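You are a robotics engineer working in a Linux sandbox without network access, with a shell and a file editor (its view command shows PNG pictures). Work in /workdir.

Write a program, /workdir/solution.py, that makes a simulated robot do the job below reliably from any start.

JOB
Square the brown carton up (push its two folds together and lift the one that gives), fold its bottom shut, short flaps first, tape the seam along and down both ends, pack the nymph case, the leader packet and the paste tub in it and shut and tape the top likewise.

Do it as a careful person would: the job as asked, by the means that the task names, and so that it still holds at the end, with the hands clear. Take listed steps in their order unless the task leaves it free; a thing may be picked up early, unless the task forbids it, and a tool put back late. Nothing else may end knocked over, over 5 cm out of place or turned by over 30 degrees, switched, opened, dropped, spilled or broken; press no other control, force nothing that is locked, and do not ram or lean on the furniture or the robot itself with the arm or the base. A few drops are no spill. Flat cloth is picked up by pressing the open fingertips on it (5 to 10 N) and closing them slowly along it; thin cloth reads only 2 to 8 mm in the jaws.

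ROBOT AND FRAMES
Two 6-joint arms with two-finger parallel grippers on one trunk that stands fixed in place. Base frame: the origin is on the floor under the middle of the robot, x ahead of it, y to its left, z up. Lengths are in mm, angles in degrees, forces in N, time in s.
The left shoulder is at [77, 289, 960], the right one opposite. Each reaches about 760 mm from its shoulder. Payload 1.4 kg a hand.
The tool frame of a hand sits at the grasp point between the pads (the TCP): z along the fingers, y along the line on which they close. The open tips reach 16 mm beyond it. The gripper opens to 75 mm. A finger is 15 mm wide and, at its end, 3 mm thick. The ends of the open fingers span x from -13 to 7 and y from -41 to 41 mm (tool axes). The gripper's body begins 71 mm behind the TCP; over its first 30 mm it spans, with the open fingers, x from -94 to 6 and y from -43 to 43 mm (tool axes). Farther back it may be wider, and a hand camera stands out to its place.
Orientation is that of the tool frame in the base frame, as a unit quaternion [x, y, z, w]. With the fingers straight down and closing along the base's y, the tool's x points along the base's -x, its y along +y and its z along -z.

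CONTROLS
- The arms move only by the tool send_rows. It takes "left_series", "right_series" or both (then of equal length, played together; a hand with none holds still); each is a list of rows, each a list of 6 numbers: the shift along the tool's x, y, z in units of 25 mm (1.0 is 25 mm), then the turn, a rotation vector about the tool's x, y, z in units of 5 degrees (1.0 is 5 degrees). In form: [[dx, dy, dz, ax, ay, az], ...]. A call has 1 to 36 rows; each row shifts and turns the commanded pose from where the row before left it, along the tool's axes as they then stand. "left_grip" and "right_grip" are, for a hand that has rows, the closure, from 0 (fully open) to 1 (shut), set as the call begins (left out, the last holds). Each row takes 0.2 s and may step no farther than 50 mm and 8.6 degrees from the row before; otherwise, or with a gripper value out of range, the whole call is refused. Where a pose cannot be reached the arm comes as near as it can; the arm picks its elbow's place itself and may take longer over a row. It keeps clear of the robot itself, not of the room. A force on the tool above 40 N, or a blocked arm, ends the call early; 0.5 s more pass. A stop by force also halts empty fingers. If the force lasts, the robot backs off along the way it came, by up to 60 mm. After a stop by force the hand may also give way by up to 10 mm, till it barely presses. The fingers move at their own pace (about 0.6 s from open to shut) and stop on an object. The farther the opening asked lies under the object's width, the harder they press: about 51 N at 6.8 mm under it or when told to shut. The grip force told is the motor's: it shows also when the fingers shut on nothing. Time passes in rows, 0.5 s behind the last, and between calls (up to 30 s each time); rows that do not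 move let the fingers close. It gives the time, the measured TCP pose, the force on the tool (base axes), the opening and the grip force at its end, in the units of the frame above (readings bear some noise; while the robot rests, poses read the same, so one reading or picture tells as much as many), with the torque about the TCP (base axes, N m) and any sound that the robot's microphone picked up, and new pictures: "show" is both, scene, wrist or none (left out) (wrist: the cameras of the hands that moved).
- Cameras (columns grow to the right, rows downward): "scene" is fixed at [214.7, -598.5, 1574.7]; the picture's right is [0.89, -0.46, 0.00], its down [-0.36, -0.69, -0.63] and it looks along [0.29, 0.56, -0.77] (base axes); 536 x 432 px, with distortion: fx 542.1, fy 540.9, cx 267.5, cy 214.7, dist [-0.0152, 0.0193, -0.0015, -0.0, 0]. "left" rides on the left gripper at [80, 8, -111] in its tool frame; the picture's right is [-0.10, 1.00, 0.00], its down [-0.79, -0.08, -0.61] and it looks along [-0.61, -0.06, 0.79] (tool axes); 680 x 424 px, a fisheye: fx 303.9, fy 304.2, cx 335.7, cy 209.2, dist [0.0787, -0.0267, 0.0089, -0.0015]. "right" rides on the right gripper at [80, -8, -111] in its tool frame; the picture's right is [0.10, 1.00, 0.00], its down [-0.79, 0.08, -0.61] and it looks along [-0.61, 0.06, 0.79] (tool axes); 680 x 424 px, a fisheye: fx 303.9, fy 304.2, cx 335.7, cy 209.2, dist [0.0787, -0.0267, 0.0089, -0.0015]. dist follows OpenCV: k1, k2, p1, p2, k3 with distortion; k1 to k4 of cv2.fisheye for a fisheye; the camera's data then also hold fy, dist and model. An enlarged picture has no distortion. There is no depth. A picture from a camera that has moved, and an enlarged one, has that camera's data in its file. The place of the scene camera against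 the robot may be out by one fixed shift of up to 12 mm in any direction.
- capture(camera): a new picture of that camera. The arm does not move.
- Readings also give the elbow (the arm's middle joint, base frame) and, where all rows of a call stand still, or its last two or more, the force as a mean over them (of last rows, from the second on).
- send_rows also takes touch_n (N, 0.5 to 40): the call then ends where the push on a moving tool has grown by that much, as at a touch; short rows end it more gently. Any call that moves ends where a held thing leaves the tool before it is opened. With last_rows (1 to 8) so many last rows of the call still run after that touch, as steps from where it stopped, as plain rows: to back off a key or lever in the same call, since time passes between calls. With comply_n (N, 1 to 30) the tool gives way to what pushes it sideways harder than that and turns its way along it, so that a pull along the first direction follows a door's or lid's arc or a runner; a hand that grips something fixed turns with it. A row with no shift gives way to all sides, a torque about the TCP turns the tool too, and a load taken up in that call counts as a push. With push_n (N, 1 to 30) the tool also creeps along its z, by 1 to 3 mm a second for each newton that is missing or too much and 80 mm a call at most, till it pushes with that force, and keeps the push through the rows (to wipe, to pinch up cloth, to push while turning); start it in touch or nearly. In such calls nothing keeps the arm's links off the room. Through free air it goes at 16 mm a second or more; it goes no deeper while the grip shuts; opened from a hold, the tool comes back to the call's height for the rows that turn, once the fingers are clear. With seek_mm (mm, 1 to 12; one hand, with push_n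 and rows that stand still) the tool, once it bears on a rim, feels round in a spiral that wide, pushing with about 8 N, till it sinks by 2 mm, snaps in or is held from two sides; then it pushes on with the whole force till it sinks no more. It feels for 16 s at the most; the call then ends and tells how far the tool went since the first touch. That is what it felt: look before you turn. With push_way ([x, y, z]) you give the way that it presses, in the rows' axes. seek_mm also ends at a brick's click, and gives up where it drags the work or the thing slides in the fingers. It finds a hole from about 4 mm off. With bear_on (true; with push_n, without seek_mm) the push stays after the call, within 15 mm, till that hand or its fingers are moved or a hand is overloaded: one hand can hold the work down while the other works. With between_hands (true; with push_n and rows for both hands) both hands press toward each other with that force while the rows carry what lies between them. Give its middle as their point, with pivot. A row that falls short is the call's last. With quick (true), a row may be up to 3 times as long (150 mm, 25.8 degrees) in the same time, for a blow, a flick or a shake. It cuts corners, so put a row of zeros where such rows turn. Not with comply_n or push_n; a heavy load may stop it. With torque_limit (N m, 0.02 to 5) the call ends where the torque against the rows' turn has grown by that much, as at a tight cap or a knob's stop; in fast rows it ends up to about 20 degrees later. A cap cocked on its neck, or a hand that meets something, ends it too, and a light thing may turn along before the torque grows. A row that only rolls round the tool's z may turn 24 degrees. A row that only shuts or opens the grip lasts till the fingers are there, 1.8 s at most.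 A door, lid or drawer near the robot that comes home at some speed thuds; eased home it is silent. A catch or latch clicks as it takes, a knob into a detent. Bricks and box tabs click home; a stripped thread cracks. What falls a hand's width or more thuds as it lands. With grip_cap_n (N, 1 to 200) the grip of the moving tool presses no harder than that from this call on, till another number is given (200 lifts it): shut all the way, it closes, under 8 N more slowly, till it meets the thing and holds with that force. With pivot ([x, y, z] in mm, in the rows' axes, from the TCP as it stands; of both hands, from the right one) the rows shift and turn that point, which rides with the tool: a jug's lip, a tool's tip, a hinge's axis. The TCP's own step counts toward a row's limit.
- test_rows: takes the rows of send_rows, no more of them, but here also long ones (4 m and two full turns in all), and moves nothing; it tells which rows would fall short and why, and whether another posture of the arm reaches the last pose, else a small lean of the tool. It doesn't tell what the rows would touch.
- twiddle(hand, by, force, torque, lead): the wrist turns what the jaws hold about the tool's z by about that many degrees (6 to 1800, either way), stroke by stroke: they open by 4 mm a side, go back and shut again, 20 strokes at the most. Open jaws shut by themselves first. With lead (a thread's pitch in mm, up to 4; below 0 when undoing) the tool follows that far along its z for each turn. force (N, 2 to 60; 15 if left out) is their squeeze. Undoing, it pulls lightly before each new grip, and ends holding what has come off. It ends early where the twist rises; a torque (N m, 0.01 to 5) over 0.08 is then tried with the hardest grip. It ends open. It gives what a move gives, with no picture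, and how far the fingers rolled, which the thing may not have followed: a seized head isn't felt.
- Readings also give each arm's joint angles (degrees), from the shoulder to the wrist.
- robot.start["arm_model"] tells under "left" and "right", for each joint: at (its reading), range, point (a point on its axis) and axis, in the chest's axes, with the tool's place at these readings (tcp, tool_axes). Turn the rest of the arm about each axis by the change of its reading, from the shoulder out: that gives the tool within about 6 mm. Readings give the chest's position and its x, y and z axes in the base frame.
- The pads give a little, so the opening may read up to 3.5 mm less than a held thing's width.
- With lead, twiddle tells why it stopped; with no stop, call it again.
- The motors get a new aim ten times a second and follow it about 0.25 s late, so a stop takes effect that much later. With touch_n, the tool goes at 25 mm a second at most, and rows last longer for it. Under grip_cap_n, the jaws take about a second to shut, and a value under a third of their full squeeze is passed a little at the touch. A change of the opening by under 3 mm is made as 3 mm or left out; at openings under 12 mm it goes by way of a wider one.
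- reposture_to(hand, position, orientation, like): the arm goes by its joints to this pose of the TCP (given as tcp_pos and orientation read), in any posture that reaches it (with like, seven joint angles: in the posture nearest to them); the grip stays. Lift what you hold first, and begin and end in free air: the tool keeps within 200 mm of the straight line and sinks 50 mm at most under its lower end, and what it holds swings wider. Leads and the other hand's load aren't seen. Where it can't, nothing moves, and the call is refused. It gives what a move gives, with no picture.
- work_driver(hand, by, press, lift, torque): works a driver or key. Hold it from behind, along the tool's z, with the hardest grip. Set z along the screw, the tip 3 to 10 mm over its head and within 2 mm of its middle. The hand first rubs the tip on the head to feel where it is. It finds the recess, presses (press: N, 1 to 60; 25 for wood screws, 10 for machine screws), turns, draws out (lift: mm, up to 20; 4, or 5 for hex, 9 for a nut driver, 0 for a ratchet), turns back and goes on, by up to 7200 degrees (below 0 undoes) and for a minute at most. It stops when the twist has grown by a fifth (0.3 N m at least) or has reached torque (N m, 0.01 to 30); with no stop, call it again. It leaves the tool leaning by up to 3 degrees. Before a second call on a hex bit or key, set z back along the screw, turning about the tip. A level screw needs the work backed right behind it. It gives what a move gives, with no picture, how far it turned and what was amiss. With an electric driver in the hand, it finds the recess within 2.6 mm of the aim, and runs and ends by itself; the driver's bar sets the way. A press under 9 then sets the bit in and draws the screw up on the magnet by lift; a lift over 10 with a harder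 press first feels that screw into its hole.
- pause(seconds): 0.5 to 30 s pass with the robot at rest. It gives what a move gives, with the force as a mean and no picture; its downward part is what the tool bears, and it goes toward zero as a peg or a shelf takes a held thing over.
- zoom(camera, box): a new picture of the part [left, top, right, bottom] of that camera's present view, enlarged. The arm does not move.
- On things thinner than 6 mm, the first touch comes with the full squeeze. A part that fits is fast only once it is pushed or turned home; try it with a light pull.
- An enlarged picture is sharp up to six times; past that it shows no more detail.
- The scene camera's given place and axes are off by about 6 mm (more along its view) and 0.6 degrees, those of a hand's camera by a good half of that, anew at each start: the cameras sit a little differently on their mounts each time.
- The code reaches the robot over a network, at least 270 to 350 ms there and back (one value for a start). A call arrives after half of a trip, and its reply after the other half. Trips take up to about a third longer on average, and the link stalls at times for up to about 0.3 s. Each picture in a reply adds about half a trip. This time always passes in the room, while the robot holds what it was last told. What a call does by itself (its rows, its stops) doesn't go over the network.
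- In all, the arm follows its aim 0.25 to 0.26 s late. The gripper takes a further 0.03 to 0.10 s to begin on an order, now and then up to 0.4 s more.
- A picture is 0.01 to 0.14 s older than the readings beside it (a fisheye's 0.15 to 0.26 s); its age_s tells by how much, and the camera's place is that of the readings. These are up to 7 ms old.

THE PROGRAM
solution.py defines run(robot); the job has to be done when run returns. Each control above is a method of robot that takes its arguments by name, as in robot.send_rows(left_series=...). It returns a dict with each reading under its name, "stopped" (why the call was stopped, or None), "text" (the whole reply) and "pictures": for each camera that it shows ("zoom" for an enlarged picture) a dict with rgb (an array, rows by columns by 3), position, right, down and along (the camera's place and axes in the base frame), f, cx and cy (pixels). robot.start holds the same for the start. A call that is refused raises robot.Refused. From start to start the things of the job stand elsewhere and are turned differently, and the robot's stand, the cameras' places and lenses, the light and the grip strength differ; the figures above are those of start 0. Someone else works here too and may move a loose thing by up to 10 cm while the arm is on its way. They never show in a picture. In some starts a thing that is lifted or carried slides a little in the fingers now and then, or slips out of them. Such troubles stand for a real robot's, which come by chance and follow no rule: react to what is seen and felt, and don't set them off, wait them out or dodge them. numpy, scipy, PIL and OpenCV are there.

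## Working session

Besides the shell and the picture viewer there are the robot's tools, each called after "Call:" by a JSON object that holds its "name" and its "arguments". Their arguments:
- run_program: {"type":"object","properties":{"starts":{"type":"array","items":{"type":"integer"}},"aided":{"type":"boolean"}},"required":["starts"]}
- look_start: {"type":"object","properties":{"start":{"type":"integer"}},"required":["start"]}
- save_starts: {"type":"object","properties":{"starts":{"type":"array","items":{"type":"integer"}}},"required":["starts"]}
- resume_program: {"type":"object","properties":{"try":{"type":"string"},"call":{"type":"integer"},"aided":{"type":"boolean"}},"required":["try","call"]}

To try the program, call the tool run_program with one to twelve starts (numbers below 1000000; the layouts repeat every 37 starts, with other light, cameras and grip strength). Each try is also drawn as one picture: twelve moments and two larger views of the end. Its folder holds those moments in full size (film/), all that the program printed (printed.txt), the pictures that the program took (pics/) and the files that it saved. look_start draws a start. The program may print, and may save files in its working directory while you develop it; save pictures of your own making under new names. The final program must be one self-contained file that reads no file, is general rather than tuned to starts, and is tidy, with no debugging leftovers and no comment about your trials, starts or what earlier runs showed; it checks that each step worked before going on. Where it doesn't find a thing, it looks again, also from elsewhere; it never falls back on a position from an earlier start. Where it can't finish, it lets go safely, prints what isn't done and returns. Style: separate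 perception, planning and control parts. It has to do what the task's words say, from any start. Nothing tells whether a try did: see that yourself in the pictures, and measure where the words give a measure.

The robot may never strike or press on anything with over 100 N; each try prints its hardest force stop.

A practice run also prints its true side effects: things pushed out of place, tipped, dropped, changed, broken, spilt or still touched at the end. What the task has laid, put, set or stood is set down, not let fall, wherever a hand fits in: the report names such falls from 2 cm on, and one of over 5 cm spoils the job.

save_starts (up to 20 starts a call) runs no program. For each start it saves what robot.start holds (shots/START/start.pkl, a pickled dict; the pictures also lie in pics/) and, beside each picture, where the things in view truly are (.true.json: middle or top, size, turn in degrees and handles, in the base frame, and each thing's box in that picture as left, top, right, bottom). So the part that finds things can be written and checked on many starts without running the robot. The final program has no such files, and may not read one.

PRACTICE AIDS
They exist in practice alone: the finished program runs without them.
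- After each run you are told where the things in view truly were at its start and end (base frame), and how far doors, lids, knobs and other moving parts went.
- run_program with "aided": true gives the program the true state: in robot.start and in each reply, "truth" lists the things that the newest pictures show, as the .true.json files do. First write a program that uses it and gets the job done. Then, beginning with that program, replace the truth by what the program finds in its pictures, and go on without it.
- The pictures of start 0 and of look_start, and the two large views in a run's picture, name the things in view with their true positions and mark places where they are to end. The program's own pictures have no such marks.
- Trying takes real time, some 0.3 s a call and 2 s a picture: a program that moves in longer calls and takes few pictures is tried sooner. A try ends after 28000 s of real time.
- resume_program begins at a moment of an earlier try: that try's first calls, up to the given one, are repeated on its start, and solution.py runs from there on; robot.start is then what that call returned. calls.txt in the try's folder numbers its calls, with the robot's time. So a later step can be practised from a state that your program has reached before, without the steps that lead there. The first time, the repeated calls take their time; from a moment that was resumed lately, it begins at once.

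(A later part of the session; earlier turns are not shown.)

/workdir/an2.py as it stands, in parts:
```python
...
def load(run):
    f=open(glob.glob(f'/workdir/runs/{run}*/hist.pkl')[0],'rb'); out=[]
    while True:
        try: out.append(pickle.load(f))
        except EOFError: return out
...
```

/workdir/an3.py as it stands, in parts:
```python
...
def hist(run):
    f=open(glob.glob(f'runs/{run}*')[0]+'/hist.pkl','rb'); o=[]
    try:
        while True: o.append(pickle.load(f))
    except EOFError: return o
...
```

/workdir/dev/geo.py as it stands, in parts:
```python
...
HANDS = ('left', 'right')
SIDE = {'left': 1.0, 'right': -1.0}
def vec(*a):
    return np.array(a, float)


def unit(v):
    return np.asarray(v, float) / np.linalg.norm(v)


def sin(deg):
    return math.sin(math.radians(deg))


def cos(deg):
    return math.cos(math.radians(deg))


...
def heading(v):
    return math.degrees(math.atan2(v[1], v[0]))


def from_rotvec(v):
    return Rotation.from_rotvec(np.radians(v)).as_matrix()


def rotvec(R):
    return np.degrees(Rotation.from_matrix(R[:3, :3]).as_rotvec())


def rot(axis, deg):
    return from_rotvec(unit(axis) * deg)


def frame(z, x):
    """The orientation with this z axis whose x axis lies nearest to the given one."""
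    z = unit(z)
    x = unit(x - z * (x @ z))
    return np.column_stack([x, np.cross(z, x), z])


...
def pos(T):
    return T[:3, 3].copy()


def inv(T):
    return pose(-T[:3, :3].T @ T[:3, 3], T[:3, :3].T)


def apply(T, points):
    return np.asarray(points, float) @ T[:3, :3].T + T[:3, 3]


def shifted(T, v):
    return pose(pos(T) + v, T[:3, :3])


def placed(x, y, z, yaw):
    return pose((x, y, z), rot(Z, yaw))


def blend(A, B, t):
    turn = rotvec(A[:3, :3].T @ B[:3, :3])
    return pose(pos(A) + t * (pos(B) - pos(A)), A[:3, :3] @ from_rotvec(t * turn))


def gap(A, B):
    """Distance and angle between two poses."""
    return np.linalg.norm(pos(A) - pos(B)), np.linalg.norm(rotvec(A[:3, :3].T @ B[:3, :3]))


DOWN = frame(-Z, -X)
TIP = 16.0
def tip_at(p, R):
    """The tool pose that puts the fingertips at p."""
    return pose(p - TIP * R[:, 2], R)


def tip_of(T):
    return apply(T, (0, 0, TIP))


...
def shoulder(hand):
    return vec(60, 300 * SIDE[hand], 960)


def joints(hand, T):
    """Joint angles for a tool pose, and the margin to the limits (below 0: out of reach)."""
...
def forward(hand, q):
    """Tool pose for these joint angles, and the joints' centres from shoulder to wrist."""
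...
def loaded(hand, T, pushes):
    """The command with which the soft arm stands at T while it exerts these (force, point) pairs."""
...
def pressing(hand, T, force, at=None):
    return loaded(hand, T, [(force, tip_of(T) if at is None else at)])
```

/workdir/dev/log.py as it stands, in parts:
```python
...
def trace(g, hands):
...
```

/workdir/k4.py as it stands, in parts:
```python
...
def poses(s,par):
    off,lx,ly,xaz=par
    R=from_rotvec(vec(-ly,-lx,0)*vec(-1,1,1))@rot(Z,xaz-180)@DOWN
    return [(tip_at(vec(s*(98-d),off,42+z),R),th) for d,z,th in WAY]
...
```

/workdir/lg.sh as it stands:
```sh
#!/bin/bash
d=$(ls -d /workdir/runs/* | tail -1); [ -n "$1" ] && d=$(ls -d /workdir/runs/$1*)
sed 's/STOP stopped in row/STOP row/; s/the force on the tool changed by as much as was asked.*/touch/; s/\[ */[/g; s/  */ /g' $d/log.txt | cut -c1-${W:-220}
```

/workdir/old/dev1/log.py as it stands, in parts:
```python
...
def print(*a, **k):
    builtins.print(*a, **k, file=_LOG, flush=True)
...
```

```bash
cd /workdir; for r in 037 039 040 041 044; do echo == $r; W=150 ./lg.sh $r | grep -v ' T ' | sed 's/ w22 m[0-9]*//' | head -24; done; python3 - <<'E'
import pickle,glob
f=open(glob.glob('/workdir/runs/041*/hist.pkl')[0],'rb')
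r=pickle.load(f)['r']; print(list(r)); print(r['text'][-420:])
E
```

```text
== 037
resume gap ['20,4', '34,8']
 roller -146,41,-19 read -140,53,-17 al 95 w [0.06, 1.0, 0.04]
#1 t389 r 400,105,906 d-4,10,28 r7,2,1 F1,-2,15 w0 m32 
[403.5 40.5 846. ]
 roller -146,11,-20 read -140,24,-19 al 95 w [0.06, 1.0, 0.04]
#2 t391 l 250,-68,1031 d-1,11,-27 r4,3,0 F0,1,-7 
#3 t394 l 287,-40,1034 d-11,3,-24 r1,7,-2 F-2,-4,-3 
 roller -117,15,-7 read -107,28,-6 al 90 w [0.1, 0.99, 0.06]
#4 t397 l 292,-38,1060 d-13,0,-22 r0,7,-2 F-4,-4,-5 heard: rip
 roller -116,11,18 read -106,24,20 al 89 w [0.11, 0.99, 0.04]
#5 t401 l 294,-38,1086 d-11,0,-22 r0,7,-2 F-3,-3,-5 heard: rip
 roller -117,9,43 read -105,22,45 al 89 w [0.1, 0.99, 0.04]
== 039
resume gap ['24,7', '30,7']
#1 t404 l 296,-42,1098 d-7,4,-22 r1,5,-1 F-2,1,-6 
 roller -105,5,57 read -96,18,59 al 92 w [0.09, 0.99, 0.04]
#2 t405 l 297,-42,1103 d-5,5,-23 r2,5,-1 F-1,0,-5 
 roller -104,5,62 read -95,17,64 al 92 w [0.08, 1.0, 0.04]
#3 t407 l 300,-40,1107 d-4,5,-22 r2,4,-1 F0,0,-5 
 roller -91,3,68 read -89,16,69 al 94 w [0.08, 1.0, 0.04]
#4 t409 l 303,-39,1100 d-1,7,-17 r2,2,0 F-1,0,0 
 roller -87,-1,62 read -80,13,62 al 95 w [0.07, 1.0, 0.02]
#5 t410 l 304,-40,1095 d0,6,-10 r1,1,-1 F-1,0,1 heard: rip
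 roller -87,-7,58 read -79,7,58 al 95 w [0.07, 1.0, 0.0]
#6 t412 l 316,-31,1096 d2,7,-9 r1,1,0 F-1,0,1 
 roller -73,-6,58 read -65,7,58 al 95 w [0.06, 1.0, 0.0]
#7 t414 l 328,-23,1095 d2,7,-10 r1,1,1 F-1,0,0 
 roller -58,-6,58 read -51,6,57 al 95 w [0.06, 1.0, 0.0]
#8 t416 l 352,-5,1095 d2,6,-10 r0,1,0 F-2,1,-1 heard: rip
 roller -27,-10,58 read -22,5,57 al 95 w [0.06, 1.0, -0.01]
== 040
resume gap ['12,1', '30,7']
[0.2 2.5 -5.9 4.1 -3.5 -5. ]
#1 t419 r 406,95,933 d2,0,5 r1,0,0 F-2,-3,0 w0 m25 heard: rip
#2 t421 r 468,14,942 d4,-2,4 r0,-1,-1 F-5,-2,-1 w0 m10 
#3 t425 r 326,-249,1004 d-4,1,4 r0,1,-1 F2,1,1 w0 m24 
 roller -26,-12,60 read -20,5,58 al 95 w [0.06, 1.0, -0.02]
#4 t429 l 439,64,1102 d3,6,-8 r0,0,0 F-3,1,0 heard: rip, rip
 roller 33,-9,59 read 38,6,58 al 80 w [0.04, 1.0, -0.03]
#5 t434 l 556,153,1072 d-2,0,0 r-3,5,0 F-3,-1,6 heard: rip, rip
 roller 74,-9,60 read 84,7,59 al 49 w [0.03, 1.0, -0.05]
#6 t437 r 399,-36,963 d-1,-5,4 r-1,0,-1 F-3,-1,-1 w0 m30 
#7 t439 r 390,-42,907 d-7,4,15 r2,2,0 F1,-2,16 w0 m39 
 roller 75,-6,58 read 84,8,58 al 49 w [0.04, 1.0, -0.05]
#8 t442 l 597,188,1046 d-7,-1,-4 r-4,9,-1 F-4,-1,6 heard: rip
 roller 93,0,59 read 107,15,58 al 36 w [0.03, 1.0, -0.03]
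#9 t445 l 604,196,1029 d4,4,-11 r0,1,1 F0,0,-1 
 roller 89,7,59 read 100,25,61 al 29 w [0.05, 1.0, -0.01]
#10 t447 l 600,194,1010 d-1,3,-7 r-2,6,0 F0,2,4 heard: rip
 roller 74,16,57 read 84,31,59 al 24 w [0.07, 1.0, 0.01]
#11 t449 l 598,193,988 d-4,2,-3 r-5,12,0 F1,1,8 
 roller 57,19,59 read 71,34,57 al 16 w [0.07, 1.0, 0.04]
== 041
resume gap ['8,10', '17,4']
 roller 93,3,60 al 36 read 107,18,59,36 bias 0,0,0,0
#1 t445 l 570,179,1055 d-1,3,-5 r-3,6,-1 F3,2,5 heard: rip
 roller 72,-10,59 al 41 read 79,3,59,40 bias 0,-2,0,1
#2 t447 l 592,194,1042 d-6,0,-8 r-4,7,-1 F-4,-1,4 heard: rip
 roller 80,-11,59 al 35 read 91,4,59,35 bias 4,-4,0,2
#3 t449 l 613,206,1037 d1,4,-15 r1,0,0 F-5,0,-5 
 roller 114,-17,46 al 38 read 122,-2,48,37 bias -1,-3,0,0
#4 t450 l 618,211,1024 d3,5,-18 r2,-1,0 F-3,-1,-4 
 roller 111,-16,43 al 34 read 120,-1,44,33 bias -2,-2,2,0
#5 t452 l 612,208,1017 d14,11,-14 r4,-7,3 F6,2,-2 heard: rip
 roller 106,-14,37 al 33 read 110,1,41,32 bias -2,-3,-1,2
#6 t455 l 609,206,998 d13,12,-11 r3,-6,3 F3,4,-2 heard: rip
 roller 105,-14,17 al 34 read 107,1,21,32 bias -2,-4,-4,3
#7 t457 l 607,204,974 d13,12,-11 r3,-6,3 F3,3,-3 heard: rip
 roller 105,-14,-10 al 35 read 107,0,-6,33 bias -2,-4,-6,3
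#8 t459 l 584,184,995 d16,13,-12 r3,-6,3 F7,3,-5 
 roller 104,-17,-15 al 46 read 105,-1,-10,44 bias -2,-3,-4,4
#9 t462 l 559,167,1018 d18,15,-6 r3,-7,4 F7,6,-1 heard: snap
 roller 108,-20,-8 al 57 read 106,-4,-6,55 bias -2,-1,-6,4
#10 t465 l 534,149,1034 d21,16,2 r3,-8,3 F7,7,2 
 roller 118,-23,-2 al 69 read 114,-8,-3,67 bias -2,4,-9,3
== 044
resume gap ['11,1', '5,1']
 roller -25,-1,61 al 95 read -19,15,59,94 bias 0,0,0,0
(array([21.4, 39.7, 57.4, 74.1, 58.4, -100.3]), np.float64(13.855953395819569))
#1 t430 r 493,-82,962 d1,-5,3 r-1,0,-2 F-4,0,-2 w0 m14 
#2 t432 l 364,22,1106 d1,8,-30 r4,4,0 F2,-1,-2 
#3 t433 l 360,17,1106 d-1,8,-30 r4,4,-1 F2,0,-3 
#4 t435 l 359,17,1098 d4,4,8 r-1,-3,-1 F0,1,4 
 roller -27,4,61 al 89 read -24,21,57,88 bias -2,-3,2,1
#5 t437 l 368,22,1098 d5,3,9 r-2,-3,0 F-1,0,2 
#6 t438 l 377,30,1099 d5,2,9 r-2,-3,0 F-1,0,4 heard: rip
#7 t440 l 387,37,1099 d5,2,10 r-2,-2,0 F-1,0,1 heard: rip
 roller 4,5,60 al 88 read 9,20,57,87 bias 6,0,2,2
#8 t443 l 404,15,1108 d-2,7,-29 r2,5,0 F-2,2,-5 
#9 t444 l 405,15,1107 d-2,8,-28 r3,5,0 F-2,2,-5 
#10 t446 l 406,14,1098 d7,5,10 r0,-4,0 F0,1,5 
 roller 12,-25,61 al 90 read 17,-10,58,89 bias -2,-2,2,1
#11 t447 l 413,19,1099 d6,3,10 r-1,-4,0 F-2,0,4 
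#12 t449 l 422,26,1099 d6,3,10 r-1,-3,0 F-2,0,3 
#13 t450 l 430,33,1099 d6,3,11 r-2,-3,0 F-2,0,4 
 roller 36,-26,61 al 88 read 42,-11,58,87 bias 3,0,2,2
#14 t453 l 409,68,1112 d2,7,-23 r1,5,0 F2,-2,-2 heard: rip
#15 t454 l 407,67,1107 d1,6,-24 r2,5,0 F3,0,-4 
#16 t456 l 406,68,1098 d8,5,10 r0,-4,0 F-1,1,6 
 roller 43,16,60 al 89 read 47,33,57,88 bias -4,-1,0,1
['stopped', 'text', 'clock', 'left_tcp_pos', 'left_orientation', 'left_force', 'left_moment', 'left_gripper_width', 'left_grip_force', 'left_joint angles', 'left_elbow', 'right_tcp_pos', 'right_orientation', 'right_force', 'right_moment', 'right_gripper_width', 'right_grip_force', 'right_joint angles', 'right_elbow', "left joints allow a turn about the tool's z of", 'chest position', 'chest axes', 'heard', 'stops so far', 'truth']
ce: [-2.2, -3.2, 12.8]
right_moment: [0.05, 0.13, 0.01]
right_gripper_width: 0.0
right_grip_force: 42.9
right_joint angles: [28.5, 30.7, 0.0, 84.9, 50.4, 63.3, -4.8]
right_elbow: [196.0, -225.9, 1187.0]
left joints allow a turn about the tool's z of: [150.0, -80.0]
chest position: [-0.0, -0.1, 960.1]
chest axes: [[1.0, 0.0, 0.0003], [0.0, 1.0, 0.0], [-0.0003, 0.0, 1.0]]
heard: rip
stops so far: 1, the hardest at 50 N
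```

```bash
cd /workdir; mkdir -p old/dev5; cp dev/*.py old/dev5/; cat > dev/things.py <<'E'
# ---------------------------------------------------------------- the things of the job

TABLE = 730.0

# The carton's frame lies in the middle of its walls: x along the seam, z to the end being worked on.
HALF_LONG, HALF_SHORT, BOARD, FLAP = 100.0, 70.0, 3.5, 70.0
SHORT_HINGE, LONG_HINGE = 42.0, 46.0
SHUT_FACE = LONG_HINGE + BOARD
ON_FLAPS, ON_BOTTOM = TABLE + LONG_HINGE + FLAP, TABLE + 48
# The flat carton's frame lies under its middle: the bottom flaps point along -x, the folds lie on y.
FOLD = HALF_LONG + HALF_SHORT
FLAT_SIZE = (2 * (LONG_HINGE + FLAP), 2 * FOLD, 11.0)

# The gun's frame lies in its roller: x from the handle to the roller, z along the roller's axis.
ROLLER, ROLLER_HALF = 12.0, 25.0
GUN_LEVEL = TABLE + 29
GUN_MIDDLE = vec(-141.5, 50.5, 0)
TAPE_ROLL = vec(-107.5, 60, 0)
GUN_WEIGHT = 5.0

CASE, PACKET, TUB = 'nymph case', 'leader packet', 'paste tub'
SIZE = {CASE: (96.0, 56.0, 26.0), PACKET: (80.0, 52.0, 28.0), TUB: (45.0, 45.0, 32.0)}

E
cat > dev/rig.py <<'E'
# ---------------------------------------------------------------- control: moving the arms

class Rig:
    """Moves the arms along paths of absolute poses, trimmed for the sag of the soft joints."""

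    def __init__(self, robot):
        self.robot = robot
        self.last = robot.start
        self.sent = {h: self.pose(h) for h in HANDS}
        self.trim = {h: np.eye(4) for h in HANDS}
        self.heard = ''

    def pose(self, hand):
        R = Rotation.from_quat(self.last[hand + '_orientation']).as_matrix()
        return pose(self.last[hand + '_tcp_pos'], R)

    def width(self, hand):
        return self.last[hand + '_gripper_width']

    def trimmed(self, hand, T):
        return pose(pos(T) + pos(self.trim[hand]), self.trim[hand][:3, :3] @ T[:3, :3])

    def aim(self, hand):
        """The pose last asked of the hand."""
        T, trim = self.sent[hand], self.trim[hand]
        return pose(pos(T) - pos(trim), trim[:3, :3].T @ T[:3, :3])

    def note(self, reply):
        self.last = reply
        self.heard += str(reply.get('heard', ''))

    def listen(self):
        """The sounds since the last time."""
        heard, self.heard = self.heard, ''
        return heard

    def view(self, hand):
        self.note(self.robot.capture(camera=hand))
        self.seen(hand)  #DEV
        return View(self.last['pictures'][hand], self.pose(hand), hand, self.width(hand))

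    def wait(self, seconds):
        self.note(self.robot.pause(seconds=seconds))

    def send(self, paths, grips=None, **options):
        """Plays one row for each commanded pose; returns why it stopped, if it did."""
        args = {h + '_grip': float(g) for h, g in (grips or {}).items()}
        for hand, path in paths.items():
            steps = [inv(A) @ B for A, B in zip([self.sent[hand]] + path, path)]
            args[hand + '_series'] = [np.r_[pos(S) / 25, rotvec(S) / 5].tolist() for S in steps]
        lag = {h: pos(self.pose(h)) - pos(self.sent[h]) for h in paths}
        self.note(self.robot.send_rows(**args, **options))
        stopped = self.last['stopped'] or next((k for k in self.last if 'out of reach' in k), None)
        for hand, path in paths.items():
            if 'is now the measured one' in (stopped or ''):
                self.sent[hand] = self.pose(hand)
            elif stopped:
                path = [self.sent[hand]] + path
                fine = [blend(A, B, t) for A, B in zip(path, path[1:]) for t in np.linspace(0, 1, 11)]
                here = shifted(self.pose(hand), -lag[hand])
                self.sent[hand] = min(fine, key=lambda T: np.hypot(*gap(T, here)))
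            else:
                self.sent[hand] = path[-1]
        trace(self, paths)  #DEV
        return stopped

    def follow(self, paths, grips=None, step=35.0, turn=8.0, **options):
        """Moves the hands together through their lists of poses."""
        paths = {h: [self.trimmed(h, T) for T in path] for h, path in paths.items()}
        rows = {h: [] for h in paths}
        before = {h: self.sent[h] for h in paths}
        for k in range(max(map(len, paths.values()))):
            goal = {h: path[min(k, len(path) - 1)] for h, path in paths.items()}
            gaps = [gap(before[h], goal[h]) for h in paths]
            n = max(1, math.ceil(max(max(d / step, a / turn) for d, a in gaps)))
            for h in paths:
                rows[h] += [blend(before[h], goal[h], (i + 1) / n) for i in range(n)]
            before = goal
        for i in range(0, len(next(iter(rows.values()))), 36):
            stopped = self.send({h: r[i:i + 36] for h, r in rows.items()}, grips, **options)
            if stopped:
                return stopped
        return None

    def move(self, goals, grips=None, **options):
        return self.follow({h: [T] for h, T in goals.items()}, grips, **options)

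    def travel(self, goals, grips=None, **options):
        """Moves through free air by the joints, so that none of them runs into its limit."""
        return self.follow({h: by_joints(h, self.aim(h), T) for h, T in goals.items()}, grips, **options)

    def go(self, hand, *path, grip=None, **options):
        return self.follow({hand: list(path)}, None if grip is None else {hand: grip}, **options)

    def nudge(self, hand, v, **options):
        return self.go(hand, shifted(self.aim(hand), v), **options)

    def settle(self, goals, within=2.0, tries=2, **options):
        """Goes to poses in free air and trims the commands till the readings agree."""
        if any(np.hypot(*gap(self.aim(h), T)) > 0.5 for h, T in goals.items()):
            if self.move(goals, **options):
                return False
        for _ in range(tries):
            off = {h: T for h, T in goals.items() if np.hypot(*gap(self.pose(h), T)) > within}
            if not off:
                break
            for h in off:
                here, sent = self.pose(h), self.sent[h]
                lead = pose(np.clip(pos(sent) - pos(here), -30, 30), sent[:3, :3] @ here[:3, :3].T)
                self.trim[h] = blend(self.trim[h], lead, 0.9)
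            self.move(off)
        return True

    def touch(self, hand, v, newtons=3.0):
        """Moves by v at most, till the hand meets something."""
        return bool(self.nudge(hand, v, step=10, touch_n=newtons))

    def grip(self, hand, closure, newtons=200):
        self.send({hand: [self.sent[hand]]}, {hand: closure}, grip_cap_n=newtons)
        return self.width(hand)

E
cat > dev/plan.py <<'E'
# ---------------------------------------------------------------- planning: poses of the hands

def up(T, height):
    return shifted(T, Z * height)


def backed(T, distance):
    return T @ pose((0, 0, -distance))


def leaning(toward_x, toward_y, camera=180.0):
    """Fingers that point down and lean toward x and y; the camera rides at this heading."""
    return from_rotvec(vec(toward_y, -toward_x, 0)) @ rot(Z, camera - 180) @ DOWN


def margin(hand, *poses):
    return min(joints(hand, T)[1] for T in poses)


def reachable(hand, T, wanted=6.0):
    """The pose leant about its fingertips, away from the shoulder, as far as the arm needs."""
    axis = np.cross(tip_of(T) - shoulder(hand), Z)
    best = T
    for lean in range(3, 40, 3):
        if margin(hand, best) >= wanted:
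            break
        leant = tip_at(tip_of(T), rot(axis, lean) @ T[:3, :3])
        best = max(best, leant, key=lambda P: margin(hand, P))
    return best


def by_joints(hand, A, B):
    """A path on which the joints turn evenly and the tool does not dip below both ends."""
    a, b = joints(hand, A)[0], joints(hand, B)[0]
    path = [forward(hand, a + t * (b - a))[0] for t in np.linspace(0, 1, 9)[1:-1]]
    low = min(A[2, 3], B[2, 3])
    return [up(T, max(0.0, low - T[2, 3])) for T in path] + [B]


def watching(hand, target, bearing=None, slant=40.0, distance=400.0):
    """The pose that shows the target above the fingers, seen along this bearing and slant."""
    bearing = -SIDE[hand] * 62 if bearing is None else bearing
    sight = rot(Z, bearing) @ vec(sin(slant), 0, -cos(slant))
    R = rot(Z, bearing) @ leaning(slant - 22, 0)
    return pose(target - distance * sight - R @ vec(80, 8 * SIDE[hand], -111), R)


def surveying(hand, side):
    return pose((290, SIDE[hand] * side, TABLE + 350), leaning(4, 0))


def work_spot(edge, back):
    """Where the carton is shut: well on the table, clear of what stands behind, in reach of both arms."""
    x = max(edge + 82, min(390, back - 180))
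    return vec(x, np.interp(x, (390, 455), (20, -25)), np.interp(x, (390, 455), (44, 39)))


# the flat carton

def slide_pose(hand, F, at, force=0.0):
    """Fingertips on the flat carton, at this point of it."""
    tip = apply(F, np.r_[at, 8])
    T = tip_at(tip, rot(Z, heading(tip - shoulder(hand))) @ leaning(30, 0))
    T = reachable(hand, T, 15)
    return pressing(hand, T, -force * Z)


def fold_pose(hand, F, y, z):
    """Shut fingertips beside a fold of the flat carton."""
    return F @ tip_at(vec(0, y, z), leaning(0, -35 * SIDE[hand]))


def wall_pose(F, hinge, angle, radius, force=0.0):
    """The right fingertips behind the wall that rises about this hinge."""
    along, normal = vec(0, -cos(angle), sin(angle)), vec(0, sin(angle), cos(angle))
    T = F @ tip_at(hinge + radius * along - 4 * normal, leaning(0, 35))
    return pressing('right', T, force * F[:3, :3] @ normal)


def lying_tube(F):
    """The carton's frame once it is squared up where it lay flat."""
    return F @ pose((0, HALF_SHORT, HALF_SHORT + 2), np.column_stack([Y, -Z, -X]))


def upper_flap_grasp(bend):
    """The right hand's pinch on the lying tube's upper flap, which is bent up by so much."""
    hinge = pose((0, -68, LONG_HINGE))
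    grasp = pose((-30, -68, 84), frame(vec(1, 0, -1), vec(-1, 0, -1)))
    return hinge @ pose(R=rot(X, bend)) @ inv(hinge) @ grasp


def truing_pose(C, x, lift=0.0):
    """The left fingertips behind the far end wall of the standing tube."""
    return reachable('left', C @ tip_at(vec(x, 45, 20 + lift), leaning(0, -55, 90)))


# the flaps

def splay_pose(hand, C, y, z):
    """Fingertips inside a long flap."""
    R = rot(Y, -10 if hand == 'left' else -20) @ rot(X, -25 * SIDE[hand]) @ DOWN
    return reachable(hand, C @ tip_at(vec(-40, SIDE[hand] * y, z), R))


def short_pose(hand, C, angle, force=0.0, lift=0.0):
    """Fingertips on the outside of a short flap that is folded by this angle."""
    deep = np.clip((angle - 80) / 50, 0, 1)
    R = leaning(5 * deep - 10, 3 * deep - 25, 90) if hand == 'left' else leaning(45 - 20 * deep, 0)
    out = SIDE[hand] * X
    along, normal = Z * cos(angle) - out * sin(angle), out * cos(angle) + Z * sin(angle)
    tip = out * HALF_LONG + Z * (SHORT_HINGE + lift) + 43 * along + 8.5 * normal
    T = reachable(hand, C @ tip_at(tip, R), 8)
    return pressing(hand, T, -force * C[:3, :3] @ normal)


def ramp(C, side, slope, y, z, x, roll):
    """The right fingers' sloping backs laid across the carton, with their tips on this side."""
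    back = unit(vec(0, -side, math.tan(math.radians(slope))))
    R = rot(back, roll) @ frame(back, Z) @ frame(vec(-cos(39), 0, -sin(39)), -Z).T
    return C @ pose(vec(x, side * y, z) - R @ vec(-10, 0, TIP), R)


def long_pose(C, side, angle, force=0.0, lift=0.0, inward=0.0):
    """The right fingers' backs on the free edge of a long flap; the one on side -1 goes first."""
    y = HALF_SHORT - FLAP * sin(angle) + BOARD * cos(angle)
    z = LONG_HINGE + FLAP * cos(angle) + BOARD * sin(angle)
    x, level, least = (0, (50, 88), 60) if side < 0 else (30, (20, 50), 38)
    slope = float(np.interp(angle, level, (28, 0)))
    reach = max(least, y + 24)
    T = ramp(C, side, slope, reach - inward, z + lift - (reach - y) * math.tan(math.radians(slope)), x, 35 * side)
    slant = float(np.interp(angle, (25, 55), (18, 0)))
    push = -force * C[:3, :3] @ vec(0, side * sin(slant), cos(slant))
    return pressing('right', T, push, apply(C, (x, side * y, z)))


def hold_pose(C, z, reach, force=0.0):
    """The right fingers across the far half of the seam, on both long flaps."""
    T = ramp(C, 1, 7, reach, z, 50, 20)
    return pressing('right', T, -force * Z, apply(C, (50, 0, SHUT_FACE)))


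def steady_pose(C, lift=0.0, force=0.0):
    """The right fingertips on the shut carton beside the seam, with the camera on the seam."""
    T = ramp(C, 1, 16, -40, SHUT_FACE + lift, -15, 10)
    return pressing('right', T, -force * Z)


# turning the carton over

def clamp_pose(hand, C, end, angle, force=0.0, clear=0.0):
    """Fingertips on a long wall while the carton is tipped over its far edge, which ends at end."""
    edge = blend(C @ pose((103, 0, TABLE - ON_FLAPS)), end, min(1, angle / 60))
    lift = np.interp(angle, (0, 30, 50, 65, 72, 90), (0, 0, 15, 15, 0, -6))
    tip = Z * lift + rot(Y, angle) @ vec(-186, SIDE[hand] * (74.5 + clear), 136)
    pitch = 0.8 * (np.clip(angle, 30, 70) - 50) - (10 if hand == 'left' else 25)
    T = reachable(hand, edge @ tip_at(tip, rot(Y, pitch) @ rot(X, -38 * SIDE[hand]) @ DOWN))
    return pressing(hand, T, -SIDE[hand] * force * edge[:3, 1])


SIDE_FLAP_GRASP = pose((20, 72, 94), rot(Y, 18) @ DOWN)


def righting(lying, C, t):
    """The carton's pose on its way from lying on an end wall to standing at C."""
    tilt, yaw = 90 * (1 - t), heading(lying[:3, 1]) - 90
    p = pos(lying) + t * (pos(C) - pos(lying))
    p[2] = TABLE + 103.5 * sin(tilt) + 50 * cos(tilt) + 22
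    return pose(p, rot(Z, yaw + t * (heading(C[:3, 0]) - yaw)) @ rot(Y, -tilt))


# the tape gun

CARRY_GRASP = pose((-200, 33.5, -3), leaning(10, 0))
TAPING_GRASP = pose((-195, 33.5, -3), leaning(5, 0) @ rot(Z, 180))


def gun_ready(edge):
    """How the gun must lie for the left hand to take it with the camera toward the roller."""
    return placed(max(445, edge + 125), 420, GUN_LEVEL, -62) @ pose(-GUN_MIDDLE)


def gun_pose(C, roller, pitch):
    """The gun with its roller at this point of the carton and its handle raised by pitch ahead of it."""
    back, side = vec(-cos(pitch), 0, -sin(pitch)), vec(-sin(pitch), 0, cos(pitch))
    return C @ pose(roller, np.column_stack([back, side, np.cross(back, side)]))


def taping_pose(C, roller, pitch, push=(0, 0)):
    """The left hand's command for that, bearing the gun and pushing along the carton's x and z."""
    U = gun_pose(C, roller, pitch)
    loads = [(GUN_WEIGHT * Z, apply(U, (-130, 48, 0))), (C[:3, :3] @ vec(push[0], 0, push[1]), pos(U))]
    return loaded('left', U @ TAPING_GRASP, loads)


# the contents

# name: (grasp point off the middle, y of the fingers in the carton, side of the camera, z of the foot)
STOWAGE = {CASE: (27, 35, 1, -44), PACKET: (6, -34, -1, -17), TUB: (0, 43, 1, -17)}
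GRIP_DEPTH = 16.0


def item_grasp(name, A, offset=0.0):
    """The best upright grasp of the right hand across an item, or None if it is out of reach."""
    turns = range(0, 360, 15) if name == TUB else (0, 180)
    tip = vec(-offset, 0, SIZE[name][2] / 2 - GRIP_DEPTH)
    grasps = [A @ pose(R=rot(Z, a)) @ tip_at(tip, DOWN) for a in turns]
    best = max(grasps, key=lambda T: min(margin('right', T, up(T, 60)), 25) - 0.02 * abs(joints('right', T)[0][5]))
    return best if margin('right', best, up(best, 60)) > 3 else None


def drag_pose(name, A, lift=0.0, force=0.0):
    """The right fingertips on top of an item."""
    tip = pos(A) + Z * (SIZE[name][2] / 2 + lift)
    T = reachable('right', tip_at(tip, rot(Z, heading(tip - shoulder('right'))) @ leaning(35, 0)), 12)
    return pressing('right', T, -force * Z)


def stowing_pose(name, C, z):
    """The right hand over an item's place in the carton, with its fingertips at height z."""
    _, y, camera, _ = STOWAGE[name]
    y *= np.interp(z, (60, 150), (1, 0.6))
    return reachable('right', C @ tip_at(vec(0, y, z), leaning(0, 0, 90 * camera)), 3)


def footprint(T, size):
    """Points that cover a thing's outline on the table."""
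    grid = [np.linspace(-s / 2, s / 2, int(s / 20) + 2) for s in size[:2]]
    return apply(T, [(x, y, 0) for x in grid[0] for y in grid[1]])[:, :2]

E
```

```text
(no output)
```

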